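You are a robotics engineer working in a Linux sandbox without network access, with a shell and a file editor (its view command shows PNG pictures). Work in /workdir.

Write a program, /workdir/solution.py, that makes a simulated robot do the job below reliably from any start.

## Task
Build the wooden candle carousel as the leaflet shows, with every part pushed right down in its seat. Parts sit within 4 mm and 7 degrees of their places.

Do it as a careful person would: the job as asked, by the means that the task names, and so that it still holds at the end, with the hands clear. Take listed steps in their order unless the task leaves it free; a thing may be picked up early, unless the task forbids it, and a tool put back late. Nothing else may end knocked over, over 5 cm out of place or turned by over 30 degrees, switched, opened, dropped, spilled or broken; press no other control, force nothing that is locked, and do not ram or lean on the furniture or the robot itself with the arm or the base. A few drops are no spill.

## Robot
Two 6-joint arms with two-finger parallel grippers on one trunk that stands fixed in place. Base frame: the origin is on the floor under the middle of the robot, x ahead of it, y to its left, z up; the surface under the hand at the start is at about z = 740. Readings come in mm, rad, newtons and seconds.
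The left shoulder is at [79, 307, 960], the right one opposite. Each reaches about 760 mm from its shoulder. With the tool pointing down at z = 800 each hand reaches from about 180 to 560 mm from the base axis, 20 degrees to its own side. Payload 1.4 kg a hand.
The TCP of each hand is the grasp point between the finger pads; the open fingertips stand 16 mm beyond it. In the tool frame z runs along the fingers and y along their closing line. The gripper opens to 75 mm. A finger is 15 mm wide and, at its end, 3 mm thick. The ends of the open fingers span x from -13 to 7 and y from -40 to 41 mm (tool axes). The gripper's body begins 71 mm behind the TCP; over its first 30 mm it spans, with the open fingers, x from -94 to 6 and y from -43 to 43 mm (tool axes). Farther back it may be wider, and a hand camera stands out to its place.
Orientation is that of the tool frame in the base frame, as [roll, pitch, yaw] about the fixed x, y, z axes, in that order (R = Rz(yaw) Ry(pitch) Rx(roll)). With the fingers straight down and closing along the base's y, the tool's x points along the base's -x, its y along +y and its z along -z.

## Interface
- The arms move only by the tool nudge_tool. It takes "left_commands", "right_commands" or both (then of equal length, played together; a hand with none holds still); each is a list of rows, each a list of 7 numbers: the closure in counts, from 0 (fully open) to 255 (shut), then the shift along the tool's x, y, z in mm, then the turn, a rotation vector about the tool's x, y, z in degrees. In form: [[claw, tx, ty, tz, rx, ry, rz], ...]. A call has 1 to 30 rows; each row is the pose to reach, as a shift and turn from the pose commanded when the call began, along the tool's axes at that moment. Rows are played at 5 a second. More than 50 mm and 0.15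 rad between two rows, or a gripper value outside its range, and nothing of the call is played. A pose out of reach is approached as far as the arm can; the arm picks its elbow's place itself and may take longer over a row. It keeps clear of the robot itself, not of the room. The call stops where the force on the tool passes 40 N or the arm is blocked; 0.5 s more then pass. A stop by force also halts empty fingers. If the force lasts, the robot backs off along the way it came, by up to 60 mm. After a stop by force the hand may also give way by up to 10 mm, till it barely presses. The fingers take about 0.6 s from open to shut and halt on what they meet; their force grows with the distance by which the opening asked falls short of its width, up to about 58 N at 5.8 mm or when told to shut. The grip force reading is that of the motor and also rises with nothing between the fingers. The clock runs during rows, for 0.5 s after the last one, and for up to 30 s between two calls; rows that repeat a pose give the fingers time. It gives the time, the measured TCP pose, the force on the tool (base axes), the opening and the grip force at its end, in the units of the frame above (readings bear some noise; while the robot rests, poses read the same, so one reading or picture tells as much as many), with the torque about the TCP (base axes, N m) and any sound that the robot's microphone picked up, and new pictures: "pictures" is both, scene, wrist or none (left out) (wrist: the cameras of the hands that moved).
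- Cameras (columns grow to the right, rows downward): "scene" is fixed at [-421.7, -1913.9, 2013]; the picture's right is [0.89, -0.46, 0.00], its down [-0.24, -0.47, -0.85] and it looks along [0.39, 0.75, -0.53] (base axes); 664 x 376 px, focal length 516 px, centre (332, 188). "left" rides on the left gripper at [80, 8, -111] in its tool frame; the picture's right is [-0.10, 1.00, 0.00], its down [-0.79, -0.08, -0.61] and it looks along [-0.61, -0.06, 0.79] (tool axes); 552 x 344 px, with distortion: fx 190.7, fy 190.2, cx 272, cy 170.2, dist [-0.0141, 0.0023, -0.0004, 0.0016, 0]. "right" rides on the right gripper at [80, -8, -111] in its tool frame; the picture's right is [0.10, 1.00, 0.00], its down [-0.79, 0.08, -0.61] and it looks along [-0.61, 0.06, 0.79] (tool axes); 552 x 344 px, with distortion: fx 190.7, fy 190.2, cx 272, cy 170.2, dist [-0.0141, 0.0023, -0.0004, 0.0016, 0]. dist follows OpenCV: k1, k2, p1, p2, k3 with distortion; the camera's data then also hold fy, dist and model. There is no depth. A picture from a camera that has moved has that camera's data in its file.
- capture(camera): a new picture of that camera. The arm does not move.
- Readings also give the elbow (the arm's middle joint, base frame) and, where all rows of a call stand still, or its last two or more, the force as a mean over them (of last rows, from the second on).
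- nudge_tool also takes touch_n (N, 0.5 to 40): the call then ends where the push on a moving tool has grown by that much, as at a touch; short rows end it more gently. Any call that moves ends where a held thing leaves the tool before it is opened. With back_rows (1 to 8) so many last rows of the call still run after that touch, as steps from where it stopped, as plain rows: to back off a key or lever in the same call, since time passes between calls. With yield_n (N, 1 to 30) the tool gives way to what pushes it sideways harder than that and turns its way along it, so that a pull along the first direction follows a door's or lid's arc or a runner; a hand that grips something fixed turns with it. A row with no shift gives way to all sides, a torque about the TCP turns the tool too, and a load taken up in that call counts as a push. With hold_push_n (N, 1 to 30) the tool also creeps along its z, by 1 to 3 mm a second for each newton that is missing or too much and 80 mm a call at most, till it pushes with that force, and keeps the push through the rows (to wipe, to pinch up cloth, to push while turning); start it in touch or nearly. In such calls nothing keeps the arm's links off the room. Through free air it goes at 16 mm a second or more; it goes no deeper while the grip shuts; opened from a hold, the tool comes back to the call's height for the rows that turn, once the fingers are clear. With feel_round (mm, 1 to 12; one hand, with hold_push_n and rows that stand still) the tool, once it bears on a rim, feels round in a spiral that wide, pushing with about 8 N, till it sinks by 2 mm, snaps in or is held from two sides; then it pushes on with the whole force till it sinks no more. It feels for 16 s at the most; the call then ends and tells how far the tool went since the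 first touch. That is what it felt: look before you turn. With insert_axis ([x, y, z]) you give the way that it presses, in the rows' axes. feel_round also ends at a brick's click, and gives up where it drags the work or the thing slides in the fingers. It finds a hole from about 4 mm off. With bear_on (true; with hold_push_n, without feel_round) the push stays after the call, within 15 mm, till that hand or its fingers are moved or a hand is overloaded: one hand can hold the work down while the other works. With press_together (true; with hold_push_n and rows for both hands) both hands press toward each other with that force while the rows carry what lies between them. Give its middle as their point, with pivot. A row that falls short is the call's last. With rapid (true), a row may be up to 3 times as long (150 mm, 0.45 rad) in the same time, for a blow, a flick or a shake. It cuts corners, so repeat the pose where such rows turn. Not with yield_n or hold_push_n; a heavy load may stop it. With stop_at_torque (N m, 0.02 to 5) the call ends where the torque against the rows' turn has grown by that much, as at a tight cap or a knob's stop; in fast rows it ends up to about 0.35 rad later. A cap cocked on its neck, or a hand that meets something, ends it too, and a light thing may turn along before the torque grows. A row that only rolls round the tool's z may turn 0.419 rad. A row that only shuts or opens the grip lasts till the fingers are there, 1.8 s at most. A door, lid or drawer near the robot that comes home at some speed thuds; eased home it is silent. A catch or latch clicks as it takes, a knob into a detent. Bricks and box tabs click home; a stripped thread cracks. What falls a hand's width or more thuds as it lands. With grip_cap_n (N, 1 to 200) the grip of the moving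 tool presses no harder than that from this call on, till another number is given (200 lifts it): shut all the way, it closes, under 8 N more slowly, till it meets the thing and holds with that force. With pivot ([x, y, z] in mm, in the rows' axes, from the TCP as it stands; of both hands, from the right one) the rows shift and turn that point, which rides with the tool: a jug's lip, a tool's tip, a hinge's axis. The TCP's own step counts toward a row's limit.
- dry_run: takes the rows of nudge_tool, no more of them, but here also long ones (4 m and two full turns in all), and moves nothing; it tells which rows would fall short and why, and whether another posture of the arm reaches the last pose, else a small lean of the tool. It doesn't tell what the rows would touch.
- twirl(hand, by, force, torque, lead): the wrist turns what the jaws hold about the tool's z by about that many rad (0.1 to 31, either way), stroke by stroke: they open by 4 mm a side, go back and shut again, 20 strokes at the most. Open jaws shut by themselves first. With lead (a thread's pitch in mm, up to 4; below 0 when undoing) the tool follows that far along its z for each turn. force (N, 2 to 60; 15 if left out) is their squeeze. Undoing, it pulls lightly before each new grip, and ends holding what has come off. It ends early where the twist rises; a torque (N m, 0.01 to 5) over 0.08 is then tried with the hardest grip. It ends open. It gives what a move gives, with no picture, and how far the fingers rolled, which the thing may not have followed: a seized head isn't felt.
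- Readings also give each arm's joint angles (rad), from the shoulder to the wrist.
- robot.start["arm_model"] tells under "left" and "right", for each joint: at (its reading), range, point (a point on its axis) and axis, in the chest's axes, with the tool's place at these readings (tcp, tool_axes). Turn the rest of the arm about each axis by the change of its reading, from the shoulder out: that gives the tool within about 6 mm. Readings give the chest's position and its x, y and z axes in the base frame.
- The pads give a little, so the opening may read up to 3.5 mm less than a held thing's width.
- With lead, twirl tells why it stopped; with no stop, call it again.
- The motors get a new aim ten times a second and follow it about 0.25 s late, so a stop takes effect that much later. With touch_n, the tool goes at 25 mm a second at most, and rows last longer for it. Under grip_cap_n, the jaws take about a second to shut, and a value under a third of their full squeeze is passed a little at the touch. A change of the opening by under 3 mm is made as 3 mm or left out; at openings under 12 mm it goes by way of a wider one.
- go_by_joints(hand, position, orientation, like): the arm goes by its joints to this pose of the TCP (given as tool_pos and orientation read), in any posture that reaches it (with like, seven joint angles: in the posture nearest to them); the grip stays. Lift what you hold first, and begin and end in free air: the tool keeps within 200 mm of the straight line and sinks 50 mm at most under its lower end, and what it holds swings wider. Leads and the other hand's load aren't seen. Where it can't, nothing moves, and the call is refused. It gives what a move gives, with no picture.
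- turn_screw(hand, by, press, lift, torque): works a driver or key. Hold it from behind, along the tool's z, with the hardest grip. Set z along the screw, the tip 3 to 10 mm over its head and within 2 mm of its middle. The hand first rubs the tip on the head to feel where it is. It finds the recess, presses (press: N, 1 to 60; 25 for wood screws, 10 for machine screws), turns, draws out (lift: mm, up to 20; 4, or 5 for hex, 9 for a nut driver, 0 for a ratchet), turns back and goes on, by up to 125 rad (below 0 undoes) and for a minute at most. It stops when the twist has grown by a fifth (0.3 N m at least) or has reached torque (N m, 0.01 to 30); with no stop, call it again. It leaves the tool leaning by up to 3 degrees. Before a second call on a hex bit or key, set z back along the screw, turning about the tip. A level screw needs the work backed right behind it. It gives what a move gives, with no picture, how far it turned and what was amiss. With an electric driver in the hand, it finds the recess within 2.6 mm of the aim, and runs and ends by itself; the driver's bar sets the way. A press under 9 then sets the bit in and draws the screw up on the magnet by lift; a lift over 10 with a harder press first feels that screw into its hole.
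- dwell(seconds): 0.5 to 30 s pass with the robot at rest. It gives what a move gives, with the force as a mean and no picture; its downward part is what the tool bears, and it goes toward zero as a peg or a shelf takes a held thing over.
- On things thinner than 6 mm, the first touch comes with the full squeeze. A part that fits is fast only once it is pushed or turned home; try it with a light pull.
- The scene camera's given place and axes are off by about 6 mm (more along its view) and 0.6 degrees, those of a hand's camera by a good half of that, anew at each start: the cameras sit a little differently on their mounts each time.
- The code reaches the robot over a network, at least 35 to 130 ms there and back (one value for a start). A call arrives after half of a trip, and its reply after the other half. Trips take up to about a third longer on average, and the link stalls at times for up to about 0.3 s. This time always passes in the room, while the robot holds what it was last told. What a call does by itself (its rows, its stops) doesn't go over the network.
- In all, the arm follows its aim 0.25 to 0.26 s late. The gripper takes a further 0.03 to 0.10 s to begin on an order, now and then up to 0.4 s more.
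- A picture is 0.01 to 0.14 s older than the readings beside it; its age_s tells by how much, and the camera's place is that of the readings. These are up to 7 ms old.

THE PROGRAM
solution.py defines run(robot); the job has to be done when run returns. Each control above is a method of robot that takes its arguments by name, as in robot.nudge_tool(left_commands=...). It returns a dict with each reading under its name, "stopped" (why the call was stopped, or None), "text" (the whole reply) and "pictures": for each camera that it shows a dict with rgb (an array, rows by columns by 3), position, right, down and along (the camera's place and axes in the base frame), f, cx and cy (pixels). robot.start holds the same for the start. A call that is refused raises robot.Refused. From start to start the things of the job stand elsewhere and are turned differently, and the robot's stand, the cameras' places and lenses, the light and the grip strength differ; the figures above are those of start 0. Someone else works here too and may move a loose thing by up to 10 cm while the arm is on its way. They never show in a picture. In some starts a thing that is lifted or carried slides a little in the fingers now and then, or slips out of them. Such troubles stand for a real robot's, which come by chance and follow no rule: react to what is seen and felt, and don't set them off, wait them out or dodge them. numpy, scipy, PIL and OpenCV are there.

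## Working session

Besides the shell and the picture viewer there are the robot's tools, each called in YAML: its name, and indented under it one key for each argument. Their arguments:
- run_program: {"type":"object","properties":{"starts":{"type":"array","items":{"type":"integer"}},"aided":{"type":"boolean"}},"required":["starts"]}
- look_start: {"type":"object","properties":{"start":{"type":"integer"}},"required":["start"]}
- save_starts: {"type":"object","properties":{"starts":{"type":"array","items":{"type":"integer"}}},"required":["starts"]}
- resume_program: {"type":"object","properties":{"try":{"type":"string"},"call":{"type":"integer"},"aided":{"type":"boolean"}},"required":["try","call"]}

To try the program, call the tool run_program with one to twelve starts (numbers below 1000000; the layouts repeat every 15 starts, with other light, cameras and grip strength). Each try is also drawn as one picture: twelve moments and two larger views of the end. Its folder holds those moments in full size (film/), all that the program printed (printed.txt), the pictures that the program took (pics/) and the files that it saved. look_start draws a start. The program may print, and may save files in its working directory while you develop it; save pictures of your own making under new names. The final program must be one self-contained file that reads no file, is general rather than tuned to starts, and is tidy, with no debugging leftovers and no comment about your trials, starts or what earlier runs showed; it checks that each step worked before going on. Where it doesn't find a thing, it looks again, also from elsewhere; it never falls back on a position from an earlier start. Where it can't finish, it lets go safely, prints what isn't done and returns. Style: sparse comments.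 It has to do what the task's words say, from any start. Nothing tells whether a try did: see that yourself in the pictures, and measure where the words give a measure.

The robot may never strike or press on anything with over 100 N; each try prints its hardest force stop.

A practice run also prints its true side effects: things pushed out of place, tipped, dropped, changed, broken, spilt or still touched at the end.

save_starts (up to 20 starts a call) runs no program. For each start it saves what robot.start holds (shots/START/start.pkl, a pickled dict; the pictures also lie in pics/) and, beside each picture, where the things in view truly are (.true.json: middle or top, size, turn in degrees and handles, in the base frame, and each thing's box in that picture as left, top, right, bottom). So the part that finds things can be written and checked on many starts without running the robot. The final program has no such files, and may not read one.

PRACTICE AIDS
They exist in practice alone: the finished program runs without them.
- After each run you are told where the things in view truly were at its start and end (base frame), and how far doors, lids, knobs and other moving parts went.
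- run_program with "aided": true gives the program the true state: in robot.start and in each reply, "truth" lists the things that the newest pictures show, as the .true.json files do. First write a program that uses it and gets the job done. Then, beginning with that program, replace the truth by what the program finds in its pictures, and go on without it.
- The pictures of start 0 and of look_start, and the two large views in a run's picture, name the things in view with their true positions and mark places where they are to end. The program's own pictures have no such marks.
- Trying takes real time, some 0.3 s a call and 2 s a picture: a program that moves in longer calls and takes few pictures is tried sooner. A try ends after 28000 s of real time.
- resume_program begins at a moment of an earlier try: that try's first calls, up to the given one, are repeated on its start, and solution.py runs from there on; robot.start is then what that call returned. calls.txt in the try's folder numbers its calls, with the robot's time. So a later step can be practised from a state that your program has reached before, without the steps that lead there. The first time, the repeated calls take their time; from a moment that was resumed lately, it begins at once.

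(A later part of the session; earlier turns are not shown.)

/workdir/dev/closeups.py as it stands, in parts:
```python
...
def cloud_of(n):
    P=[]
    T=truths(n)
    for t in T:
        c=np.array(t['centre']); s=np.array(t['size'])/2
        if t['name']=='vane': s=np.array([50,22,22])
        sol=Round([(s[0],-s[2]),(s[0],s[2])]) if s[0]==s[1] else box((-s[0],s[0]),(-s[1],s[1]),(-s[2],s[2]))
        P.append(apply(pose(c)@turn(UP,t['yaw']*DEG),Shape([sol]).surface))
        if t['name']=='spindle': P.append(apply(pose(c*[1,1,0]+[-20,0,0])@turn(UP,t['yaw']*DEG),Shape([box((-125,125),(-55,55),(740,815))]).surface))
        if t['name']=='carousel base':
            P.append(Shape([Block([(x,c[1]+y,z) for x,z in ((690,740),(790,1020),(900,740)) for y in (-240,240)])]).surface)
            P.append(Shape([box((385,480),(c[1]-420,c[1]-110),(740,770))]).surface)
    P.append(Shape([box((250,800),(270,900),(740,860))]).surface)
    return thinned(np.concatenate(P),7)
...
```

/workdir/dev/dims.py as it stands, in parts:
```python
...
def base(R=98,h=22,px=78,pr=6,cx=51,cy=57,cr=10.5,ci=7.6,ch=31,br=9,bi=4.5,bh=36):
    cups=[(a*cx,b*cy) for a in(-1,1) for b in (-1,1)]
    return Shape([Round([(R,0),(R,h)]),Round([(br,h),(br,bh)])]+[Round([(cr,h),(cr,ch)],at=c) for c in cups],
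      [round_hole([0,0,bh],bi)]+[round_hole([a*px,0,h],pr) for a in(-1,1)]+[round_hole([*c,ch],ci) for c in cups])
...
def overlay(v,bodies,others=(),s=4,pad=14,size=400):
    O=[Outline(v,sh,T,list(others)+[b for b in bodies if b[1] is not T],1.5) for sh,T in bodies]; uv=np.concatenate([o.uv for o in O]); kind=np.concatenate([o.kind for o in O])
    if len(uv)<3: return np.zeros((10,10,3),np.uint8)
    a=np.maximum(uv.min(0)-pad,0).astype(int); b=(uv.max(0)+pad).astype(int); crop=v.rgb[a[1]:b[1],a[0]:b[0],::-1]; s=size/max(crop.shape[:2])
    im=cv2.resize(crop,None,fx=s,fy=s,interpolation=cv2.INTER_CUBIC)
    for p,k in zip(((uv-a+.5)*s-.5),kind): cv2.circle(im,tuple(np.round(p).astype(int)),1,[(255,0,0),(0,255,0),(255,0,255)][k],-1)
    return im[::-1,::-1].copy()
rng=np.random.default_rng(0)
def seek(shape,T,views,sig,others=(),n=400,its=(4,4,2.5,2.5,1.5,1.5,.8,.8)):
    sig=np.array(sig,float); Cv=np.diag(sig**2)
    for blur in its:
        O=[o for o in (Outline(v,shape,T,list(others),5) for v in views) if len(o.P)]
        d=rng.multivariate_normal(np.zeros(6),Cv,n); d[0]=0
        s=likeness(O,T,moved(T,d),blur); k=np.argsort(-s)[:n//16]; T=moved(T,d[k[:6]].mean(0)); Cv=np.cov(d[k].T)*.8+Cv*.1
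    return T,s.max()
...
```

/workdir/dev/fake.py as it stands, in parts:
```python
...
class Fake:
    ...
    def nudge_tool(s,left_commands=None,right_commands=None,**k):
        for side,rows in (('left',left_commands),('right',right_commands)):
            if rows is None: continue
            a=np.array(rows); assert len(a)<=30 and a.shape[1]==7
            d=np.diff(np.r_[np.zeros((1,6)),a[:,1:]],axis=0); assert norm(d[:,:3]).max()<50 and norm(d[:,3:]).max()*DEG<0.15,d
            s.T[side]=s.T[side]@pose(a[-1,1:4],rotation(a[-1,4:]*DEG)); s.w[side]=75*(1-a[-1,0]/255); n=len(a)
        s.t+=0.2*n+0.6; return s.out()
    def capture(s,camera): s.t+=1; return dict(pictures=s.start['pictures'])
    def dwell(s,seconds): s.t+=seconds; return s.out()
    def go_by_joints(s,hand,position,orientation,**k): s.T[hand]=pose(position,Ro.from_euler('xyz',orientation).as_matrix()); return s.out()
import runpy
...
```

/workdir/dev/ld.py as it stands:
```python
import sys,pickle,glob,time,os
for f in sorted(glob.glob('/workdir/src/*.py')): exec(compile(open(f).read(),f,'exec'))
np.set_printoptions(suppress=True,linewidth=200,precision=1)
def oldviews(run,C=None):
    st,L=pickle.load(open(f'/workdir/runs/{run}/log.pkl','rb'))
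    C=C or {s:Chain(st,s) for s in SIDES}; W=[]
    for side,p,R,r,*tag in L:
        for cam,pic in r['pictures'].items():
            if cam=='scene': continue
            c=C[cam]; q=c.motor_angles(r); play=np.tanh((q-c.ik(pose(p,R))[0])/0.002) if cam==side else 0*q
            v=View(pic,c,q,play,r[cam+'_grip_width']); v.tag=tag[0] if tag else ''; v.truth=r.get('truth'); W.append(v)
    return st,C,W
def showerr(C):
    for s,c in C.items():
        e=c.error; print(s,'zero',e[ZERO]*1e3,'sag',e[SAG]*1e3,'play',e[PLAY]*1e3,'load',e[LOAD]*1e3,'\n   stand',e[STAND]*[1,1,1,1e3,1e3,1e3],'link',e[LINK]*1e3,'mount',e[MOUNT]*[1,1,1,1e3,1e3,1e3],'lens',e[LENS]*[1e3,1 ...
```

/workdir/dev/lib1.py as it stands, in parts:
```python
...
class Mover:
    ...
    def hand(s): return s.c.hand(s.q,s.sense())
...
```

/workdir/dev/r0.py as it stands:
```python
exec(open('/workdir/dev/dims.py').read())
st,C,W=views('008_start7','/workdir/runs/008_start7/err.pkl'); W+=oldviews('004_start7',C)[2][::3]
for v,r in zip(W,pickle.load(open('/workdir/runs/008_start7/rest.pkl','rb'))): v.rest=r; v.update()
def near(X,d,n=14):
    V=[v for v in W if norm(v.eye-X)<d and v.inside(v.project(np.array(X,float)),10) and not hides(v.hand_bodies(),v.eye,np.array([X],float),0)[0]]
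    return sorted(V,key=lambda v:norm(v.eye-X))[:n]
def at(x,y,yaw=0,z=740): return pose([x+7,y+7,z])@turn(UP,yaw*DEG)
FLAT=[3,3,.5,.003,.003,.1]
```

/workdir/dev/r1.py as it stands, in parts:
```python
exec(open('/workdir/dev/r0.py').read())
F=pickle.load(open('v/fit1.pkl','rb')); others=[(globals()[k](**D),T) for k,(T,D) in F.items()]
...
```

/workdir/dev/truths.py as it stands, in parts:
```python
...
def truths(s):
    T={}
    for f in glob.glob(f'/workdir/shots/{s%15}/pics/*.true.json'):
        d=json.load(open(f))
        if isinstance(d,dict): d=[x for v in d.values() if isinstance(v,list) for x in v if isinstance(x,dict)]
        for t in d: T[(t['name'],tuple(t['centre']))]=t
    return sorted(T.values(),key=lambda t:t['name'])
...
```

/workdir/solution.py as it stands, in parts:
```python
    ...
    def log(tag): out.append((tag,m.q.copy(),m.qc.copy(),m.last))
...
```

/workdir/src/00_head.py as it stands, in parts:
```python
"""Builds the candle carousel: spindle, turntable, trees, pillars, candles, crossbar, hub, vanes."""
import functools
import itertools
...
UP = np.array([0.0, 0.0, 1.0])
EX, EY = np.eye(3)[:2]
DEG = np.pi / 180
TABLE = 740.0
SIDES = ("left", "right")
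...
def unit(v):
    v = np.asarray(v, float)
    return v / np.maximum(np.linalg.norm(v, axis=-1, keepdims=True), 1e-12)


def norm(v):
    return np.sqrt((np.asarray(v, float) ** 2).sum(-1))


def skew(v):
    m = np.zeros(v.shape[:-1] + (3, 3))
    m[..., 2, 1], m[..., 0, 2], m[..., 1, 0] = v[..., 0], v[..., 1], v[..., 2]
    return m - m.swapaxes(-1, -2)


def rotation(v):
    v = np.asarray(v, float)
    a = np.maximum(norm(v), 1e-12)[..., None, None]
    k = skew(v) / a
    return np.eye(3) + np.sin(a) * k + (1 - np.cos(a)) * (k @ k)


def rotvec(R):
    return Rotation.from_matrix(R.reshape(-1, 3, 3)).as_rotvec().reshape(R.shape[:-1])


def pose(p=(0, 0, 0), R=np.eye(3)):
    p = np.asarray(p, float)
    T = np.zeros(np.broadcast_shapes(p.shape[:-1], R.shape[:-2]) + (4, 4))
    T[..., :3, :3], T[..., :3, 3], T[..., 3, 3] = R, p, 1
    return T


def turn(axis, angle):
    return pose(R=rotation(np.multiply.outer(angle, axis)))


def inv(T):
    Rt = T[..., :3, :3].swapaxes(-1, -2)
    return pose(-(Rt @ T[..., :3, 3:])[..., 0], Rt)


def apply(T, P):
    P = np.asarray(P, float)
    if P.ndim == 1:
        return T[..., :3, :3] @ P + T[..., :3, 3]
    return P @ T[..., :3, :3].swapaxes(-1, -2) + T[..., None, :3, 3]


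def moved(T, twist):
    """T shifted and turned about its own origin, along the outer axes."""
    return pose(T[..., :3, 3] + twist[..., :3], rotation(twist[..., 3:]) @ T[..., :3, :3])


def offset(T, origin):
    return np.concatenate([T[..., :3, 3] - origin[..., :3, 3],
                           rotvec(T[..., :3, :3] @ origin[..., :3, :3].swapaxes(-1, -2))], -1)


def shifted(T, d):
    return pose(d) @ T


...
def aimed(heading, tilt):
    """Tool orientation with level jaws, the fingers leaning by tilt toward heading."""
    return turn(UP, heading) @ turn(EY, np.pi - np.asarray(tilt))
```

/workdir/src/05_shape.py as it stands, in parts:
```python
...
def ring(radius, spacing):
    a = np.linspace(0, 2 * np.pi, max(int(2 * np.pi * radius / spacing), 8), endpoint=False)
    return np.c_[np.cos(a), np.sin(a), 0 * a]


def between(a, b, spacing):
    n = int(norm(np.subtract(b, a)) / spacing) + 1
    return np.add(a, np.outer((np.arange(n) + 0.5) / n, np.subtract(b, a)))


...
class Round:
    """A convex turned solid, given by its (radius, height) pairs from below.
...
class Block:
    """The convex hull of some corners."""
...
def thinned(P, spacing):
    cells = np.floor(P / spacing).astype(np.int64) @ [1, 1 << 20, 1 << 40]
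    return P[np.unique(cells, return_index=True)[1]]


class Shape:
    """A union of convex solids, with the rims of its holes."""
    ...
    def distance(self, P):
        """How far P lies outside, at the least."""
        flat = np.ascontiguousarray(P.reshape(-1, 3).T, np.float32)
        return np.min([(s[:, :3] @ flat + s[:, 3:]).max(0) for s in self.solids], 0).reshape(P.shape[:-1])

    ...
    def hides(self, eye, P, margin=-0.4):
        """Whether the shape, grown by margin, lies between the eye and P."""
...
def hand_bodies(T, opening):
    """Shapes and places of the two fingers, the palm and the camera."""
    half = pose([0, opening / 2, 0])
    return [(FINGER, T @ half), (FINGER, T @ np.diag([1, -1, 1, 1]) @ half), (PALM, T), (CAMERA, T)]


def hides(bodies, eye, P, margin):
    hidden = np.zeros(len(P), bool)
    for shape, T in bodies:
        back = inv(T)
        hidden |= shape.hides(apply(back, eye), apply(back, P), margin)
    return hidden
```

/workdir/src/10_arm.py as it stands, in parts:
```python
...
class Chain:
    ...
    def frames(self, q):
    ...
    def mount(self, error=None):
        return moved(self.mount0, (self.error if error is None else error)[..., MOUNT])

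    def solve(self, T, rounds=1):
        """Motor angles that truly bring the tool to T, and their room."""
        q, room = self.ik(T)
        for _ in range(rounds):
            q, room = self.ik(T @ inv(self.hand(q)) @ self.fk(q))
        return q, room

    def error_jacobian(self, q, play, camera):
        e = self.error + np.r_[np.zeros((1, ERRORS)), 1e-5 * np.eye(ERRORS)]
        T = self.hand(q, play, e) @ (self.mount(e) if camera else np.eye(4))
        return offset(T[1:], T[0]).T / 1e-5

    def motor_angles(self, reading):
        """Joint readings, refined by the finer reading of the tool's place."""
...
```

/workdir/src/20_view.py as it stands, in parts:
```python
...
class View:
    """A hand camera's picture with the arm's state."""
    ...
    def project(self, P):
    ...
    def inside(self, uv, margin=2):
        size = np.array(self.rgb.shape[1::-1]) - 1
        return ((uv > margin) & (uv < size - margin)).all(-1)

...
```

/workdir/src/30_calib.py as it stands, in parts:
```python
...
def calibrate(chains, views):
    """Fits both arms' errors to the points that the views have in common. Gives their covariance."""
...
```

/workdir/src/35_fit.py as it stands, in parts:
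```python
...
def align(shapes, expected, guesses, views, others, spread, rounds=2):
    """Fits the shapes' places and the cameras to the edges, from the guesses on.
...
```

```bash
cd /workdir; cat > src/40_world.py <<'EOF'

# ---------------------------------------------------------------- what is where

ON_TABLE = np.array([4, 4, 0.3, 0.002, 0.002, 0.08])
PICTURE_AGE = np.array([0.05] * 3 + [3e-4] * 3 + [1e-4, 0.03, 0.03])


def carried(by):
    """The twist of a point that lies at this offset from the origin of a twisted body."""
    return np.block([[np.eye(3), -skew(by)], [np.zeros((3, 3)), np.eye(3)]])


class Thing:
    """A part and its place in its holder: the table (None), a hand or another thing."""

    def __init__(self, part, local, holder, first):
        self.part, self.local, self.holder, self.columns = part, local, holder, slice(first, first + 6)
        self.seat = None

    @property
    def place(self):
        return self.local if self.holder is None else self.holder.place @ self.local

    @property
    def body(self):
        return self.part, self.place

    @property
    def middle(self):
        return apply(self.place, self.part.middle)

    def rides_on(self, other):
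        return self is other or self.holder is other or (isinstance(self.holder, Thing) and self.holder.rides_on(other))


class World:
    """A Kalman filter over both arms' errors and the places of all things."""

    def __init__(self, arms, covariance):
        self.arms, self.P, self.things = arms, covariance, []
        self.postures = [arm.q for arm in arms]
        self.clutter = np.zeros((0, 3))

    def add(self, part, local, spread, holder=None):
        self.things.append(Thing(part, local, holder, len(self.P)))
        self.P = np.pad(self.P, (0, 6))
        self.loosen(self.things[-1], spread)
        return self.things[-1]

    def all(self, part):
        return [t for t in self.things if t.part is part]

    def bodies(self, but=()):
        return [t.body for t in self.things if t not in but]

    def loosen(self, thing, spread, about=None):
        """Lets the thing have shifted and turned by so much, along its holder's axes."""
        A = carried(np.zeros(3) if about is None else -thing.local[:3, :3] @ about) * spread
        self.P[thing.columns, thing.columns] += A @ A.T

    def put(self, thing, local, spread, holder=None):
        thing.local, thing.holder = local, holder
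        self.P[thing.columns], self.P[:, thing.columns] = 0, 0
        self.loosen(thing, spread)

    def refresh(self):
        """What was left over of an arm's errors fades as its posture changes."""
        for k, arm in enumerate(self.arms):
            change = norm(arm.q - self.postures[k])
            if change > 0.002:
                kept, rows = 0.92 * np.exp(-(change / 0.4) ** 2), np.arange(REST.start, REST.stop) + k * ERRORS
                arm.error[REST] *= kept
                self.P[rows] *= kept
                self.P[:, rows] *= kept
                self.P[rows, rows] += (1 - kept ** 2) * ERROR_SPREAD[REST] ** 2
                self.postures[k] = arm.q

    def jacobian(self, node):
        J = np.zeros((6, len(self.P)))
        if isinstance(node, Thing):
            outer = np.eye(4) if node.holder is None else node.holder.place
            J = carried(outer[:3, :3] @ node.local[:3, 3]) @ self.jacobian(node.holder)
            J[:, node.columns] += np.kron(np.eye(2), outer[:3, :3])
        elif node is not None:
            J[:, self.arms.index(node) * ERRORS + np.arange(ERRORS)] = node.error_jacobian(node.q, node.play, False)
        return J

    def relative(self, thing, holder):
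        """The thing's place in the holder's frame, and its Jacobian."""
        outer = np.eye(4) if holder is None else holder.place
        J = self.jacobian(thing) - carried(thing.place[:3, 3] - outer[:3, 3]) @ self.jacobian(holder)
        return inv(outer) @ thing.place, np.kron(np.eye(2), outer[:3, :3].T) @ J

    def doubt(self, thing, holder=None, at=np.zeros(3)):
        """Standard deviations of a point of the thing and of its turn, in the holder's frame."""
        self.refresh()
        local, J = self.relative(thing, holder)
        J = carried(local[:3, :3] @ at) @ J
        return np.sqrt(np.maximum(np.diag(J @ self.P @ J.T), 0))

    def hand_over(self, thing, holder):
        self.refresh()
        thing.local, J = self.relative(thing, holder)
        thing.holder = holder
        self.P[thing.columns] = J @ self.P
        self.P[:, thing.columns] = self.P @ J.T

    def update(self, M, H, g, noise=0):
        """Takes in normal equations about M times the state."""
        PM = self.P @ M.T
        gain = np.linalg.solve((np.eye(len(M)) + H @ (M @ PM + noise)).T, PM.T).T
        step = gain @ g
        self.P -= gain @ H @ PM.T
        self.P = (self.P + self.P.T) / 2
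        for k, arm in enumerate(self.arms):
            arm.error += step[k * ERRORS:(k + 1) * ERRORS]
        for thing in self.things:
            thing.local = moved(thing.local, step[thing.columns])

    def pin(self, thing, holder, local, spread):
        """Takes in that the thing lies at this place in the holder's frame."""
        self.refresh()
        now, J = self.relative(thing, holder)
        weights = np.asarray(spread, float) ** -2
        self.update(J, np.diag(weights), weights * offset(local, now))

    def fit(self, things, views, guesses=None):
        """Fits things to views without taking the result in."""
        self.refresh()
        rows, noise = [self.jacobian(t) for t in things], np.zeros((6 * len(things) + 9 * len(views),) * 2)
        for j, view in enumerate(views):
            current = norm(view.q - view.chain.q) < 0.002
            if current:
                view.rest = view.chain.error[REST].copy()
            view.update()
            J, k = view.jacobian(), slice(6 * len(things) + 9 * j, 6 * len(things) + 9 * j + 9)
            noise[k, k] = np.diag(PICTURE_AGE ** 2)
            if not current:
                noise[k, k] += (J[:, REST] * ERROR_SPREAD[REST] ** 2) @ J[:, REST].T
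                J[:, REST] = 0
            first = self.arms.index(view.chain) * ERRORS
            rows.append(np.pad(J, ((0, 0), (first, len(self.P) - first - ERRORS))))
        M, expected = np.concatenate(rows), [t.place for t in things]
        places, H, g, seen = align([t.part for t in things], expected, guesses or expected, views,
                                   self.bodies(things), M @ self.P @ M.T + noise)
        return places, seen, (M, H, g, noise)
EOF
cat > src/12_motion.py <<'EOF'

# The joints are springs with friction: N mm per rad, and how far they trail their aim.
STIFFNESS = np.array([80, 80, 80, 10, 10, 10]) * 1e3
DRAG = np.array([3.7, 13, 8, 9.5, 6, 6.5]) * 1e-3
OPEN = 75.0


class Stopped(Exception):
    pass


class Arm(Chain):
    """Moves one arm by its joints."""

    def __init__(self, robot, side):
        super().__init__(robot.start, side)
        self.robot, self.other, self.claw = robot, None, 0
        self.q = self.aim = self.motor_angles(robot.start)
        self.play, self.bias, self.load = np.zeros(6), np.zeros(6), np.zeros(6)
        self.read(robot.start)

    @property
    def place(self):
        return self.hand(self.q, self.play)

    def read(self, reply):
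        q = self.motor_angles(reply)
        if abs(q - self.q).max() > 8e-4:
            self.q, self.play = q, np.tanh((q - self.aim - self.bias) / 0.002)
        self.opening, self.reply = reply[self.side + "_grip_width"], reply

    def send(self, aims, claws=None, **options):
        aims = np.asarray(aims)
        claws = np.broadcast_to(self.claw if claws is None else claws, len(aims))
        for k in range(0, len(aims), 30):
            T = inv(self.fk(self.aim)) @ self.fk(aims[k:k + 30])
            rows = np.c_[claws[k:k + 30], T[:, :3, 3], rotvec(T[:, :3, :3]) / DEG]
            reply = self.robot.nudge_tool(**{self.side + "_commands": rows.tolist()}, **options)
            self.aim, self.claw = aims[k:k + 30][-1], claws[k:k + 30][-1]
            self.read(reply)
            self.other.read(reply)
            if reply["stopped"]:
                raise Stopped(reply["stopped"])

    def lead(self, Q):
        """Aims that make the joints follow Q in spite of their friction."""
        at, sense, aims = self.q, np.zeros(6), []
        for q in Q:
            go = abs(q - at) > 1.5e-3
            at, sense = np.where(go, q, at), np.where(go, np.sign(q - at), sense)
            aims.append(q + sense * DRAG - self.bias)
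        return np.array(aims), sense

    def follow(self, Q, push=None, claws=None, **options):
        """Goes along motor angles, a row each. push is the force (N) on a point that each row adds."""
        aims, sense = self.lead(Q)
        if push is not None:
            aims = aims + [self.jacobian(q, p)[:3].T @ f / STIFFNESS for q, p, f in zip(Q, *push)]
        self.send(aims, claws, **options)
        return sense

    def path(self, corners, step):
        """Rows through these motor angles."""
        rows = []
        for a, b in itertools.pairwise(corners):
            T = self.fk(np.linspace(a, b, 21))
            d = offset(T[1:], T[:-1])
            count = int(20 * max(norm(d[:, :3]).max() / step, norm(d[:, 3:]).max() / min(0.1, step / 150))) + 1
            rows += list(np.linspace(a, b, count + 1)[1:])
        return rows

    def line(self, T, step):
        """Motor angles along the straight way to T."""
        start = self.place
        d = offset(T, start)
        count = int(max(norm(d[:3]) / step, norm(d[3:]) / min(0.1, step / 100))) + 1
        Q, _ = self.solve(moved(start, np.linspace(0, 1, count + 1)[1:, None] * d), 2)
        return list(Q)

    def move(self, Q, **options):
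        """Goes through free air, and learns from where it ends how the joints lie off their aims."""
        start = self.q
        sense = self.follow([*Q, Q[-1]], **options)
        sure = (abs(Q[-1] - start) > 0.02) & (sense == np.sign(Q[-1] - start))
        self.bias = self.bias + 0.25 * sure * np.clip(self.q - Q[-1], -0.01, 0.01)

    def grip(self, opening, force=None, rows=1):
        claw = 255 * (1 - np.clip(opening, 0, OPEN) / OPEN)
        self.send([self.aim] * rows, claw, **({} if force is None else {"grip_cap_n": force}))

    def view(self):
        picture = self.robot.capture(camera=self.side)["pictures"][self.side]
        return View(picture, self, self.q, self.play, self.opening)
EOF
cat > src/45_room.py <<'EOF'

# ---------------------------------------------------------------- free room

def ball(centre, radius):
    return Round([(0.6 * radius, -radius), (radius, -0.4 * radius), (radius, 0.4 * radius), (0.6 * radius, radius)]).corners + centre


BODY = Shape([box((-95, 6.5), (-43, 43), (-92, -62)), box((-97, -60), (-25, 25), (-111, -90)),
              Round([(30, -205), (30, -90)], at=(-45, 0)), box((-20, 70), (-12, 12), (-129, -119)), Block(CAMERA.corners[:8])])
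BODY_TIPS = np.concatenate([CAMERA.corners[:8], PALM.corners[:8], ring(30, 20) * 30 + [-45, 0, -205]])
CHEST = Shape([box((-60, 125), (-380, 380), (860, 935))])


def segment_gap(a, b, P):
    d = (b - a)[:, None]
    t = np.clip(((P - a[:, None]) * d).sum(-1) / np.maximum((d * d).sum(-1), 1e-9), 0, 1)
    return norm(P - a[:, None] - t[..., None] * d).min(1, initial=999)


def links(arm, Q):
    """The arm between its elbow and its hand as rods: two ends and a radius."""
    P, axes, T = arm.frames(Q)
    across = axes[..., 3, :] * 15
    return [(P[..., 2, :], P[..., 3, :], 45), (P[..., 3, :] - across, P[..., 3, :] + across, 42),
            (P[..., 3, :], apply(T, arm.wrist) + axes[..., 4, :] * -65, 38)]


def arm_cloud(arm):
    rods = links(arm, arm.q) + [(*arm.frames(arm.q)[0][1:3], 50)]
    cloud = [ball(p, r)[::5] for a, b, r in rods for p in between(a, b, 25)]
    return np.concatenate(cloud + [apply(T, thinned(shape.surface, 8)) for shape, T in hand_bodies(arm.place, arm.opening)])


def near_box(P, corners, margin):
    return P[((P > corners.min(0) - margin) & (P < corners.max(0) + margin)).all(1)]


def least_gap(shape, T, P, opening=None):
    """For each place of the shape, the least gap to the points. With opening, of a pair of fingers."""
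    least = np.full(len(T), FAR)
    for k in range(0, len(T), 16):
        some = T[k:k + 16]
        centres = apply(some, shape.middle * [1, opening is None, 1])
        near = near_box(P, centres, shape.radius + FAR + (opening or 0) / 2)
        if len(near):
            back = inv(some).astype(np.float32)
            X = near @ back[:, :3, :3].swapaxes(1, 2) + back[:, None, :3, 3]
            if opening is not None:
                X[..., 1] = abs(X[..., 1]) - opening / 2
            least[k:k + 16] = shape.gap(X).min(1)
    return least


class Room:
    """What an arm has to keep clear of, as points."""

    def __init__(self, world, arm, but=(), extra=(), spacing=2.5):
        self.arm = arm
        bodies = [t.body for t in world.things if t not in but and t.holder is not arm] + list(extra)
        self.points = np.concatenate([apply(T, coarse(shape, spacing)) for shape, T in bodies]
                                     + [world.clutter, arm_cloud(arm.other)]).astype(np.float32)
        self.sparse = thinned(self.points[self.points[:, 2] > TABLE + 15], 14)

    def around(self, centre, radius):
        nearby = copy.copy(self)
        nearby.points = self.points[norm(self.points - centre) < radius]
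        nearby.sparse = self.sparse[norm(self.sparse - centre) < radius + 250]
        return nearby

    def fingers(self, T, opening):
        tips = np.concatenate([FINGER.corners * [1, s, 1] + [0, s * opening / 2, 0] for s in (-1, 1)])
        return np.minimum(least_gap(FINGER, T, self.points, opening), apply(T, tips)[..., 2].min(-1) - TABLE)

    def body(self, T):
        tips = apply(T, BODY_TIPS)
        return np.min([least_gap(BODY, T, self.points), tips[..., 2].min(-1) - TABLE, CHEST.gap(tips).min(-1)], 0)

    def links(self, Q):
        gaps = [np.minimum(segment_gap(a, b, self.sparse), np.minimum(a, b)[:, 2] - TABLE) - r for a, b, r in links(self.arm, Q)]
        a, b, r = links(self.arm, Q)[2]
        return np.min(gaps + [CHEST.distance(a) - r, CHEST.distance(b) - r], 0)

    def load(self, part, T):
        return np.minimum(least_gap(part, T, self.points), apply(T, part.corners)[..., 2].min(-1) - TABLE)

    def gaps(self, Q, opening, held=None):
        """The least gap of the arm, its hand and what it holds, at each of these motor angles."""
        T = self.arm.hand(Q)
        gaps = [self.fingers(T, opening), self.body(T), self.links(Q)]
        return np.min(gaps + ([self.load(held.part, T @ held.local)] if held else []), 0)

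    def way(self, start, goal, opening, held, rng, margin=22):
        """Corners of a free way between two postures. Near its ends it may be as tight as they are."""
        arm, ends = self.arm, np.array([start, goal])
        tight, spots = self.gaps(ends, opening, held), arm.fk(ends)

        def free(a, b):
            Q = np.linspace(a, b, int(abs(b - a).max() / 0.03) + 2)
            for some in (Q[3::6], Q):
                if len(some):
                    T = arm.fk(some)
                    away = norm(offset(T[:, None], spots) * [1, 1, 1, 100, 100, 100])
                    need = np.minimum((tight - 2 + 0.15 * away).min(1), margin)
                    if (T[:, 2, 3] > 1200).any() or (self.gaps(some, opening, held) < need).any():
                        return False
            return True

        if free(start, goal):
            return [start, goal]
        trees = [[start]], [[goal]]
        for k in range(160):
            grown, other = trees[k % 2], trees[1 - k % 2]
            chain = grown[rng.integers(len(grown)) if k > 12 else 0]
            far = arm.fk(chain[-1] + rng.uniform(0, 0.1 + 0.6 * (k > 5)) * (other[0][0] - chain[-1]))
            inward = unit((arm.points[0] - far[:3, 3]) * [1, 1, 0])
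            far = moved(far, np.r_[UP * rng.uniform(30, 200) + inward * rng.uniform(0, 120) * (k % 4 > 1), 0, 0, 0]
                        + rng.normal(size=6) * [1, 1, 0, 0.01, 0.01, 0.01] * min(k, 40))
            q, room = arm.ik(far)
            if room < 0.05 or not free(chain[-1], q):
                continue
            grown.append(chain + [q])
            for rest in sorted(other, key=lambda c: norm(c[-1] - q) + norm(np.diff(c, axis=0)).sum())[:3]:
                if free(q, rest[-1]):
                    corners = grown[-1] + rest[::-1]
                    return shortened(corners[::-1] if k % 2 else corners, free)
        return None


def shortened(corners, free):
    k = 1
    while k < len(corners) - 1:
        if free(corners[k - 1], corners[k + 1]):
            del corners[k]
        else:
            k += 1
    return corners


@functools.cache
def coarse(shape, spacing):
    return thinned(shape.surface, spacing * (1.6 if shape.radius > 95 else 1))
EOF
sed -i 's/^import functools/import copy\nimport functools/' src/00_head.py
cat > dev/lib2.py <<'EOF'
exec(open('/workdir/dev/dims.py').read())
sys.path.insert(0,'/workdir/dev'); from truths import truths
NAMES={'carousel base':BASE,'crossbar':CROSSBAR,'green tree':TREE,'red hub':HUB,'white turntable':TURNTABLE,'spindle':SPINDLE,'turned pillar':PILLAR,'vane':VANE}
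def arms_of(robot,err=None):
    A=[Arm(robot,s) for s in SIDES]; A[0].other,A[1].other=A[1],A[0]
    if err:
        for a in A: a.error=pickle.load(open(err,'rb'))[a.side].copy()
    return A
def held_by(w,a): return next((t for t in w.things if t.holder is a),None)
def travel(w,a,q,step=32):
    c=Room(w,a,spacing=5).way(a.q,q,a.opening,held_by(w,a),rng)
    if c is None: print('no way'); return False
    a.move(a.path(c,step)); return True
def viewpoint(w,a,X,az,el,dist,n=20000,sa=.2):
    az=az*DEG+rng.normal(0,sa,n); e=el*DEG+rng.normal(0,.1,n); d=dist*rng.uniform(1,2.2,n); az0=np.median(az)
    ray=np.c_[np.cos(az)*np.cos(e),np.sin(az)*np.cos(e),-np.sin(e)]
    T=turn(UP,az+rng.normal(0,.35,n))@turn(EY,np.pi-rng.uniform(-.5,1.4,n))@turn(EX,rng.normal(0,.3,n))@turn(UP,rng.normal(0,.4,n))
    T[:,:3,3]=X-ray*d[:,None]-(T[:,:3,:3]@a.mount()[:3,3])
    Y=apply(inv(T@a.mount()),X); u,v=Y[:,0]/Y[:,2],Y[:,1]/Y[:,2]
    q,room=a.solve(T); ok=(Y[:,2]>0)&(room>0.12)&(abs(u)<.8)&(v<-.2)&(v>-.6)
    cost=d/dist+3*abs(e-el*DEG)+abs(az-az0)+abs(u)*.3+abs(v+.4); k=np.nonzero(ok)[0]; k=k[np.argsort(cost[k])][:600]; R=Room(w,a,spacing=5)
    for i in range(0,len(k),32):
        g=R.gaps(q[k[i:i+32]],a.opening,held_by(w,a))>20
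        if g.any(): return q[k[i:i+32]][g][0]
PICS=[]
def observe(w,things,V,tag=None):
    places,seen,eq=w.fit(things,V); before=[t.place for t in things]; w.update(*eq)
    for v in V:
        if norm(v.q-v.chain.q)<.002: v.rest=v.chain.error[REST].copy()
        v.update()
    if tag:
        print(tag,' '.join(f'{t.part.name} {s[:,1].sum()/max(s[:,0].sum(),1):.2f}/{int(s[:,0].sum())} d{offset(t.place,b)*[1,1,1,57,57,57]}' for t,s,b in zip(things,seen,before)))
        for k,v in enumerate(V): cv2.imwrite(f'o{len(PICS):02d}_{tag}.png',overlay(v,[t.body for t in things],w.bodies(things),size=500)); PICS.append(tag)
def dump(w,name='w.pkl'):
    pickle.dump(dict(P=w.P,clutter=w.clutter,arms=[{k:getattr(a,k) for k in('error','q','aim','play','bias','claw')} for a in w.arms],things=[(t.part.name,t.local,None if t.holder is None else t.holder.side if hasattr(t.holder,'side') else w.things.index(t.holder)) for t in w.things]),open(name,'wb'))
def restore(robot,name,moved_=True):
    D=pickle.load(open(name,'rb')); A=arms_of(robot); w=World(A,D['P']); w.clutter=D['clutter']
    for a,d in zip(A,D['arms']):
        for k,x in d.items():
            if moved_ or k=='error': setattr(a,k,x)
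    parts={p.name:p for p in (BASE,SPINDLE,TURNTABLE,TREE,PILLAR,CANDLE,CROSSBAR,HUB,VANE,BOARD,RACK)}
    for i,(n,l,h) in enumerate(D['things']): w.things.append(Thing(parts[n],l,None,2*ERRORS+6*i))
    for t,(n,l,h) in zip(w.things,D['things']): t.holder=None if h is None else A[SIDES.index(h)] if isinstance(h,str) else w.things[h]
    w.postures=[a.q for a in A]
    return w
EOF
export OMP_NUM_THREADS=1 OPENBLAS_NUM_THREADS=1
python3 - <<'EOF'
import pickle
d=pickle.load(open('/workdir/v/fit1.pkl','rb')); print(type(d), d.keys() if isinstance(d,dict) else len(d))
for k,v in (d.items() if isinstance(d,dict) else enumerate(d)): print(k,[type(x) for x in v] if isinstance(v,(list,tuple)) else type(v))
EOF
cat dev/r1.py | cut -c1-220
```

```text
<class 'dict'> dict_keys(['base', 'turntable', 'hub', 'bar', 'board', 'rack'])
base [<class 'numpy.ndarray'>, <class 'dict'>]
turntable [<class 'numpy.ndarray'>, <class 'dict'>]
hub [<class 'numpy.ndarray'>, <class 'dict'>]
bar [<class 'numpy.ndarray'>, <class 'dict'>]
board [<class 'numpy.ndarray'>, <class 'dict'>]
rack [<class 'numpy.ndarray'>, <class 'dict'>]
exec(open('/workdir/dev/r0.py').read())
F=pickle.load(open('v/fit1.pkl','rb')); others=[(globals()[k](**D),T) for k,(T,D) in F.items()]
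Ts,D=pickle.load(open('v/fit2.pkl','rb')); D.update(x1=45.5,b0=31,pl=15,sh=12,px=3.6,p=3.6,x0=-4,b1=83,w0=7.5)
V=[W[i] for i in (4,5,6,7,8,9,10,11,12,13,14)]
sh,Ts,D=fitdims(vane,Ts,V,'px p pl x0 x1 sw sh b0 b1 b2 w0 w1 w2 bt bz roll'.split(),[3,3,3,.1,.1,.1],others,7,D)
for T in Ts: print(T[:3,3],T[2,:3].round(3).tolist(),apply(T,sh.corners)[:,2].min())
print(np.ptp(sh.corners,axis=0))
rows=[[overlay(W[i],[(sh,Ts[k])],others,size=390) for i,k in r] for r in (((5,0),(6,0),(8,1),(9,1)),((4,0),(10,2),(11,2),(12,2)))]
row=[]; RT=F['rack'][0]
Ts=[seek(tree(),at(*X),near((*X,770),300,5),[6,6,0,0,0,0])[0] for X in ((578,-67),(354,194),(327,109))]
sh,Ts,D=fitdims(tree,Ts,[W[i] for i in (16,17,18,19,20,21,22,32,33,24)],'pr ph fr z0 r0 r1 z1 r2 r3 z2 r4 r5 top'.split(),[3,3,.3,.003,.003,0],others,7)
row+=[side(W[17],Ts[0][:2,3],16,(-5,70),sc=8),side(W[32],Ts[1][:2,3],16,(-5,70),sc=8,gain=1.5),overlay(W[17],[(sh,Ts[0])],size=600)]
V=[W[i] for i in (20,21,22,23,24,32,33,34,26,27)]
Ts=[seek(pillar(),RT@pose([s*52,30,10]),V,[2,2,1,.01,.01,0],others)[0] for s in(-1,1)]
sh,Ts,D=fitdims(pillar,Ts,V,'r pr z1 z2 tr'.split(),[3,3,.3,.02,.02,0],others,5); print([(apply(inv(RT),T[:3,3]),T[:2,2]/DEG) for T in Ts])
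row+=[side(W[20],apply(Ts[1],[0,0,130])[:2],13,(95,170),sc=8),side(W[34],Ts[0][:2,3],13,(15,90),sc=8,gain=1.4),side(W[26],Ts[0][:2,3],13,(15,90),sc=8,gain=1.4)]
T=seek(spindle(),RT@pose([0,30,4]),V,[2,2,1,.02,.02,0],others)[0]
sh,(T,),D=fitdims(spindle,[T],V,'r c0 c1 cr z1 tr'.split(),[3,3,.3,.02,.02,0],others,5); print(apply(inv(RT),T[:3,3]),T[:2,2]/DEG)
Ts=[seek(candle(),RT@pose([s*104,u*30,4]),V,[2,2,1,.01,.01,0],others)[0] for s in(-1,1) for u in (-1,1)]
sh,Ts,D=fitdims(candle,Ts,V,'r z1 tr z2'.split(),[3,3,.3,.02,.02,0],others,5); print([(apply(inv(RT),T[:3,3]),T[:2,2]/DEG) for T in Ts])
sheet(rows+[row])
```

```bash
cd /workdir; export OMP_NUM_THREADS=1 OPENBLAS_NUM_THREADS=1; cat > dev/mk7.py <<'EOF'
exec(open('/workdir/dev/lib2.py').read())
class R_: pass
st,L=pickle.load(open('runs/008_start7/log.pkl','rb')); rb=R_(); rb.start=st
A=arms_of(rb,'runs/008_start7/err.pkl'); C={a.side:a for a in A}
W=[View(l['pic'],C[l['side']],l['q'][l['side']],l['play'][l['side']],l['w'][l['side']]) for l in L]+oldviews('004_start7',C)[2][::6]
t=time.time(); P,ag=calibrate(A,W); print(time.time()-t)
for a in A: a.error[REST]=0
w=World(A,P); F=pickle.load(open('v/fit1.pkl','rb'))
for k,p in dict(base=BASE,turntable=TURNTABLE,hub=HUB,bar=CROSSBAR,board=BOARD,rack=RACK).items(): w.add(p,F[k][0],ON_TABLE)
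rack=w.things[-1]
for p,l in IN_RACK: w.add(p,l,[.5,.5,.3,.015,.015,0],rack)
def near(X,d,n=14):
    V=[v for v in W if norm(v.eye-X)<d and v.inside(v.project(np.array(X,float)),10) and not hides(v.hand_bodies(),v.eye,np.array([X],float),0)[0]]
    return sorted(V,key=lambda v:norm(v.eye-X))[:n]
for X in ((578,-67),(354,194),(327,109)): w.add(TREE,seek(TREE,pose([X[0]+7,X[1]+7,740]),near((*X,770),300,5),[6,6,0,0,0,0])[0],[2,2,.3,.003,.003,0])
for t in truths(7):
    if t['name']=='vane':
        row=np.array((-0.21,-0.49,0.845) if t['tilt']<50 else (0.131,-0.988,0.081)); R=rotation(unit(np.cross(row,UP))*np.arccos(unit(row)[2])); R=rotation(UP*(t['yaw']*DEG-np.arctan2(R[1,0],R[0,0])))@R
        T=pose(R=R); T[:3,3]=np.array(t['centre'])+[5,7,0]-R@VANE.middle; T[2,3]=740+(14.3 if t['tilt']<50 else 5.6)
        T,s=seek(VANE,T,near(t['centre'],400,6),[6,6,.5,.02,.02,.1]); w.add(VANE,T,[2,2,1,.03,.03,.05])
for t in w.things:
    V=near(t.middle,450,8); b=t.place; pl,seen,eq=w.fit([t],V); w.update(*eq)
    print(t.part.name,t.place[:3,3],np.arctan2(t.place[1,0],t.place[0,0])/DEG,len(V),(seen[...,1].sum()/seen[...,0].sum()).round(2),offset(t.place,b)*[1,1,1,57,57,57],w.doubt(t)*[1,1,1,57,57,57])
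c=w.things[0].place[:3,3]
w.clutter=thinned(np.r_[Shape([Block([(x,c[1]+y,z) for x,z in ((700,740),(790,1020),(900,740)) for y in (-230,230)])]).surface,Shape([box((250,800),(330,900),(740,860))]).surface],12)
dump(w,'v/w7.pkl')
EOF
python3 dev/mk7.py
```

```text
41.41055607795715
base [ 441.5 -199.6  740.1] -87.6532289687776 8 0.65 [ 0.  -0.1 -0.  -0.  -0.   0.1] [2.5 2.8 0.2 0.  0.  0.3]
turntable [657.2 164.6 740.4] 8.855109888108775 8 0.61 [-0.1  0.2  0.2 -0.1 -0.1 -0. ] [2.2 2.7 0.2 0.1 0.1 0.3]
hub [541.7 198.4 740.9] 52.56617613356815 8 0.56 [-0.2  0.1  0.6  0.  -0.   0. ] [2.  2.  0.2 0.1 0.1 0.3]
crossbar [ 646.9 -208.4  740. ] -98.46084424763939 8 0.83 [-0.2 -0.2  0.  -0.1 -0.3  0. ] [1.9 2.  0.2 0.1 0.1 0.3]
board [ 435.5 -471.2  741.3] -88.76552333671998 8 0.59 [ 0.1 -0.1  0.1 -0.1 -0.1  0. ] [2.2 1.5 0.2 0.  0.1 0.2]
rack [435.2  75.8 739.8] -88.81246646570833 8 0.69 [ 0.   0.3 -0.   0.  -0.1 -0. ] [1.5 1.4 0.2 0.  0.1 0.2]
spindle [464.9  76.6 743.9] -88.8009918951162 8 0.59 [-0.3  0.2 -0.   0.1 -1.   0. ] [1.5 1.4 0.2 0.1 0.1 0.2]
pillar [464.6 129.1 749.9] -88.81372650637958 8 0.42 [ 0.5  0.6  0.1  0.1  0.  -0. ] [1.6 1.4 0.2 0.1 0.1 0.2]
pillar [466.4  24.3 749.7] -88.8090044549243 8 0.48 [ 0.1 -0.3 -0.3 -0.1  0.1  0. ] [1.5 1.4 0.2 0.1 0.1 0.2]
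candle [402.9 179.8 743.8] -88.80528055499379 7 0.73 [-0.2  0.5  0.2 -0.1  0.6  0. ] [1.7 1.5 0.2 0.3 0.3 0.2]
candle [462.9 181.1 743.8] -88.80026411375356 8 0.72 [-0.1  0.4  0.  -0.1  0.6  0. ] [1.7 1.5 0.2 0.2 0.1 0.2]
candle [407.3 -29.  743.7] -88.79951426377606 8 0.75 [-0.1 -0.5 -0.2  0.3  0.2  0. ] [1.4 1.5 0.2 0.3 0.2 0.2]
candle [467.3 -27.3 743.7] -88.7960405495129 8 0.74 [-0.  -0.  -0.4  0.2  0.3  0. ] [1.4 1.5 0.2 0.2 0.2 0.2]
tree [586.7 -55.6 740.2] 1.2652333280104061e-05 8 0.58 [-0.3 -0.1  0.2 -0.  -0.1  0. ] [1.2 1.2 0.2 0.1 0.1 0. ]
tree [356.6 200.7 740.3] -5.922758932453397e-05 6 0.54 [-0.1 -0.1  0.3 -0.1  0.1  0. ] [1.2 1.1 0.2 0.1 0.1 0. ]
tree [331.4 115.1 740.3] -2.0098252921253805e-05 6 0.49 [-0.4 -0.4  0.3 -0.1  0.   0. ] [1.  1.  0.2 0.1 0.1 0. ]
vane [ 307.8 -371.6  754.1] 9.744538863567652 8 0.71 [ 0.2  0.1 -0.2  0.  -0.  -0.3] [1.2 0.9 0.2 0.1 0.1 0.2]
vane [ 551.3 -349.   753.7] -139.79490760260248 8 0.62 [ 0.   0.2 -0.1 -2.  -1.6 -0.3] [1.  0.8 0.2 0.2 0.2 0.2]
vane [ 372.1 -549.1  754.3] 139.47974919815277 7 0.7 [ 0.   0.2  0.  -0.5  0.3  0.2] [1.2 0.7 0.2 0.1 0.1 0.1]
vane [ 596.6 -496.1  753.9] 60.54698941571195 8 0.61 [-0.1 -0.1 -0.1 -0.2 -0.7  0.7] [1.  0.8 0.3 0.1 0.2 0.2]
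vane [ 487.2 -639.   745.1] -14.883237130549794 8 0.61 [-0.4 -0.9 -1.  -0.4 -0.9  0.7] [1.  0.7 0.3 0.3 0.1 0.2]
vane [ 506.  -504.2  745.4] -79.40824956096434 8 0.68 [ 0.4 -0.2 -0.2 -0.4 -0.3 -0.5] [0.8 0.6 0.2 0.1 0.1 0.1]
```

```bash
cd /workdir; export OMP_NUM_THREADS=1 OPENBLAS_NUM_THREADS=1; cat >> dev/lib2.py <<'EOF'
def resumed(robot,name,n=7):
    st=pickle.load(open(f'/workdir/shots/{n}/start.pkl','rb'))
    for k in ('arm_model','chest position'): robot.start[k]=st[k]
    w=restore(robot,name)
    for a in w.arms:
        if abs(a.motor_angles(robot.start)-a.q).max()>.003: print('resume mismatch',a.side,a.motor_angles(robot.start)-a.q)
    return w
def sync(a):
    T=a.fk(a.q); r=a.robot.go_by_joints(hand=a.side,position=T[:3,3].tolist(),orientation=Rotation.from_matrix(T[:3,:3]).as_euler('xyz').tolist())
    a.aim=a.q.copy(); a.read(r); a.other.read(r)
def choose(w,a,t,seat,points,tilts,opening,back=35,lift=0,free_yaw=True,but=(),heads=None,minroom=.12):
    R=Room(w,a,but=[t]); Ro=Room(w,a,but=[x for x in w.things if x is not t]); best=[]
    az=lambda p: np.arctan2(*(p[:2]-a.points[0,:2])[::-1])
    G=np.array([pose(apply(t.place,p))@aimed(h,ti*DEG) for p in points for ti in tilts for h in (az(t.place[:3,3])+np.arange(-60,61,10)*DEG if heads is None else heads)])
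    q,room=a.solve(G); G,q=G[room>minroom],q[room>minroom]
    sc=np.min([R.fingers(G,opening)+8,R.fingers(G@pose([0,0,-back]),opening)+8,R.body(G),Ro.body(G)+4,R.links(q)],0); k=np.argsort(-sc)[:40]
    for T,s in zip(G[k],sc[k]):
        g=inv(t.place)@T; S=seat@turn(UP,np.arange(0,360,10 if free_yaw is True else free_yaw)*DEG); q,room=a.solve(S@g); room=np.minimum(room,a.solve(shifted(S,UP*lift)@g)[1]); S,q,room=S[room>minroom],q[room>minroom],room[room>minroom]
        if len(S):
            s2=np.min([R.fingers(S@g,opening)+8,R.body(S@g),R.links(q),np.full(len(S),s),np.full(len(S),16)],0)+10*np.minimum(room,.5)-3*abs(q[:,4]-np.pi/2)-abs(q[:,5]); j=s2.argmax(); best.append((s2[j],g,S[j],s))
    best.sort(key=lambda b:-b[0]); print('grasp score',round(best[0][0],1),round(best[0][3],1),best[0][1][:3,3],'tilt',round(np.arccos(-(t.place@best[0][1])[2,2])/DEG)); return best[0][1:3]
def settle(a,T,tol=1.2,point=np.zeros(3),n=3):
    for k in range(n):
        a.move(a.line(T,12))
        if norm(apply(a.place,point)-apply(T,point))<tol: break
def pick(w,a,t,g,opening,lift,force=40,back=35,see=()):
    a.grip(opening); travel(w,a,a.solve(t.place@g@pose([0,0,-back]),2)[0]); w.loosen(t,[1,1,0,0,0,.02*bool(t.part.turns)]); observe(w,[t,*see],[a.view()],'pre')
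    settle(a,t.place@g); print('at grasp',offset(inv(t.place)@a.place,g)*[1,1,1,57,57,57]); a.grip(0,force,6); print('width',a.opening,a.reply[a.side+'_grasp_force'])
    w.hand_over(t,a); mid=apply(t.local,g[:3,3]); t.local=shifted(t.local,[0,-mid[1],0]); w.loosen(t,[1,.3,1,.03,.03,.03],g[:3,3])
    a.move(a.line(shifted(a.place,UP*lift),10)); observe(w,[t],[a.view()],'held')
def rel(w,t,b,tag=''):
    L=inv(b.place)@t.place; a=t.holder; print(tag,L[:3,3],'lean',L[:2,2]/DEG,'F',np.array(a.reply.get(a.side+'_mean force') or a.reply[a.side+'_force']),'w',a.opening); return L
EOF
cat > solution.py <<'EOF'
exec(open('/workdir/dev/lib2.py').read())
def run(robot):
    w=restore(robot,'/workdir/v/w7.pkl',False); L,R=w.arms; base=w.all(BASE)[0]; t=w.all(SPINDLE)[0]
    for a in w.arms: sync(a); print(a.side,(a.q-a.aim)*1e3)
    travel(w,L,L.solve(pose([300,480,1020])@aimed(0.7,0.3))[0])
    g,S=choose(w,R,t,base.place@pose([0,0,5]),[(0,0,z) for z in (120,135,150)],(35,45,55),35,lift=60)
    pick(w,R,t,g,35,50)
    travel(w,R,R.solve(shifted(S,UP*45)@inv(t.local),2)[0]); w.loosen(base,[1,1,0,0,0,.01]); observe(w,[t,base],[R.view()],'hover')
    q=viewpoint(w,L,apply(base.place,[0,0,50]),-70,30,180); travel(w,L,q); observe(w,[t,base],[L.view()],'side')
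    rel(w,t,base,'hover'); print(w.doubt(t,base)*[1,1,1,57,57,57],R.bias*1e3,L.bias*1e3); print('t',R.reply['time']); dump(w)
EOF
sed -i 's/\*\*k): s.T\[hand\]/**k): s.T[hand]/' dev/fake.py; time python3 dev/fake.py 7
```

```text
left [0. 0. 0. 0. 0. 0.]
right [0. 0. 0. 0. 0. 0.]
grasp score 20.9 23.8 [  0.   0. 135.] tilt 55
no way
pre spindle 0.68/127 d[ 0.3 -0.3 -0.   0.   0.   0. ]
at grasp [ 0.7 -1.2 -4.  -0.3 -0.5 -0.1]
width 0.0 0.1
held spindle 0.03/132 d[ 0.4  1.1  0.   0.6 -0.2  0. ]
hover spindle 0.03/133 d[-0.1  0.5 -0.1  0.3  0.1  0. ] base 0.01/81 d[ 0.4 -0.2  0.  -0.  -0.  -0. ]
side spindle 0.10/205 d[ 0.9  0.2 -0.1  0.1 -0.3  0. ] base 0.01/346 d[ 0.3  0.2  0.   0.   0.  -0.1]
hover [ 0.6  1.2 52.1] lean [ 0.4 -1. ] F [0 0 0] w 0.0
[0.8 0.5 0.5 0.2 0.3 1.7] [-0.2 -2.5 -0.9 -0.2 -0.4 -0.4] [ 0.2  0.  -3.5 -4.2  0.   2.8]
t 30.800000000000004
ok, time 31.800000000000004
real	0m6.465s
user	0m6.192s
sys	0m0.132s
```

```bash
cd /workdir; export OMP_NUM_THREADS=1 OPENBLAS_NUM_THREADS=1; cat > /tmp/t.py <<'EOF'
exec(open('/workdir/dev/lib2.py').read())
class R_: pass
rb=R_(); rb.start=pickle.load(open('shots/7/start.pkl','rb'))
w=restore(rb,'/workdir/v/w7.pkl',False); L,R=w.arms; base=w.all(BASE)[0]; t=w.all(SPINDLE)[0]
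L.q=L.solve(pose([300,480,1020])@aimed(0.7,0.3))[0]
g,S=choose(w,R,t,base.place@pose([0,0,5]),[(0,0,z) for z in (120,135,150)],(35,45,55),35,lift=60)
q=R.solve(t.place@g@pose([0,0,-35]),2)[0]; M=Room(w,R,spacing=5); print(len(M.points),len(M.sparse),R.q,q)
Q=np.linspace(R.q,q,20); T=R.hand(Q); print(T[::4,:3,3]); print(M.fingers(T,35)); print(M.body(T)); print(M.links(Q))
t0=time.time(); M.gaps(Q,35); print(time.time()-t0)
EOF
python3 /tmp/t.py
```

```text
grasp score 20.9 23.8 [  0.   0. 135.] tilt 55
19806 6106 [0.  0.3 1.5 1.3 1.6 0. ] [1.  0.9 1.1 0.9 2.5 1.1]
[[ 377.2 -288.2  962.2]
 [ 417.9 -233.5  946.3]
 [ 448.5 -162.3  930.7]
 [ 463.   -77.8  916.6]
 [ 456.2   14.7  905.1]]
[30.  30.  30.  30.  30.  30.  30.  30.  30.  30.  30.  30.  30.  30.  29.7  8.9 -1.3  5.5 -1.  13.7]
[30.  30.  30.  30.  30.  30.  30.  30.  30.  30.  30.  30.  30.  30.  30.  30.  26.6 30.  30.  30. ]
[250.4 257.  262.6 267.1 266.8 258.6 240.2 222.1 204.8 188.5 173.7 160.8 143.7 127.9 115.1 106.5 102.8 104.7 112.1 124.4]
0.03069615364074707
```

```bash
cd /workdir; export OMP_NUM_THREADS=1 OPENBLAS_NUM_THREADS=1; sed -i 's/need = np.minimum((tight - 2 + 0.15 \* away).min(1), margin)/need = np.minimum((np.minimum(tight - 2, 6) + 0.12 * away).min(1), margin)/' src/45_room.py; cat >> /tmp/t.py <<'EOF'
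for dz in (0,10,20,40,60,100,150):
    U=shifted(R.fk(q),UP*dz); x,room=R.ik(U); print(dz,x,round(room,2),M.gaps(x[None],35))
for i in range(4):
    t0=time.time(); print(M.way(R.q,q,35,None,rng),time.time()-t0)
EOF
python3 /tmp/t.py | tail -14
```

```text
[30.  30.  30.  30.  30.  30.  30.  30.  30.  30.  30.  30.  30.  30.  30.  30.  26.6 30.  30.  30. ]
[250.4 257.  262.6 267.1 266.8 258.6 240.2 222.1 204.8 188.5 173.7 160.8 143.7 127.9 115.1 106.5 102.8 104.7 112.1 124.4]
0.03165459632873535
0 [1.  0.9 1.1 0.9 2.5 1.1] 0.31 [13.7]
10 [1.  0.9 1.  0.9 2.5 1.1] 0.3 [13.7]
20 [1.  0.9 1.  1.  2.5 1.1] 0.28 [13.7]
40 [1.  0.9 0.9 1.  2.5 1.1] 0.24 [13.7]
60 [1.  0.9 0.8 1.1 2.5 1.1] 0.2 [20.4]
100 [1.  0.9 0.5 1.4 2.5 1.1] 0.04 [30.]
150 [1.  1.  0.2 1.6 2.5 1.1] -0.26 [30.]
[array([0. , 0.3, 1.5, 1.3, 1.6, 0. ]), array([0.9, 0.3, 1.4, 0.4, 2.6, 0.5]), array([1. , 0.9, 1.1, 0.9, 2.5, 1.1])] 0.8140382766723633
[array([0. , 0.3, 1.5, 1.3, 1.6, 0. ]), array([1. , 0.6, 1. , 1.2, 2.6, 1.3]), array([1. , 0.9, 1.1, 0.9, 2.5, 1.1])] 0.6069176197052002
[array([0. , 0.3, 1.5, 1.3, 1.6, 0. ]), array([1. , 0.5, 1.1, 1.3, 2.5, 1.3]), array([1. , 0.9, 1.1, 0.9, 2.5, 1.1])] 0.13495731353759766
[array([0. , 0.3, 1.5, 1.3, 1.6, 0. ]), array([1. , 0.6, 1.2, 0.9, 2.3, 0.2]), array([1. , 0.9, 1.1, 0.9, 2.5, 1.1])] 0.5486865043640137
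```

```bash
cd /workdir; export OMP_NUM_THREADS=1 OPENBLAS_NUM_THREADS=1; sed -i 's/R.links(q)\],0); k=np.argsort(-sc)\[:40\]/R.links(q),np.full(len(G),20)],0)-5*abs(q[:,4]-np.pi\/2)-2*abs(q[:,5]); k=np.argsort(-sc)[:40]/' dev/lib2.py; python3 dev/fake.py 7 | head -5
```

```text
left [0. 0. 0. 0. 0. 0.]
right [0. 0. 0. 0. 0. 0.]
grasp score 20.9 16.1 [  0.   0. 150.] tilt 45
pre spindle 0.05/159 d[ 0.1 -0.3  0.   0.   0.   0. ]
at grasp [-0.6  1.9 -2.1 -0.1  0.1  0.2]
```

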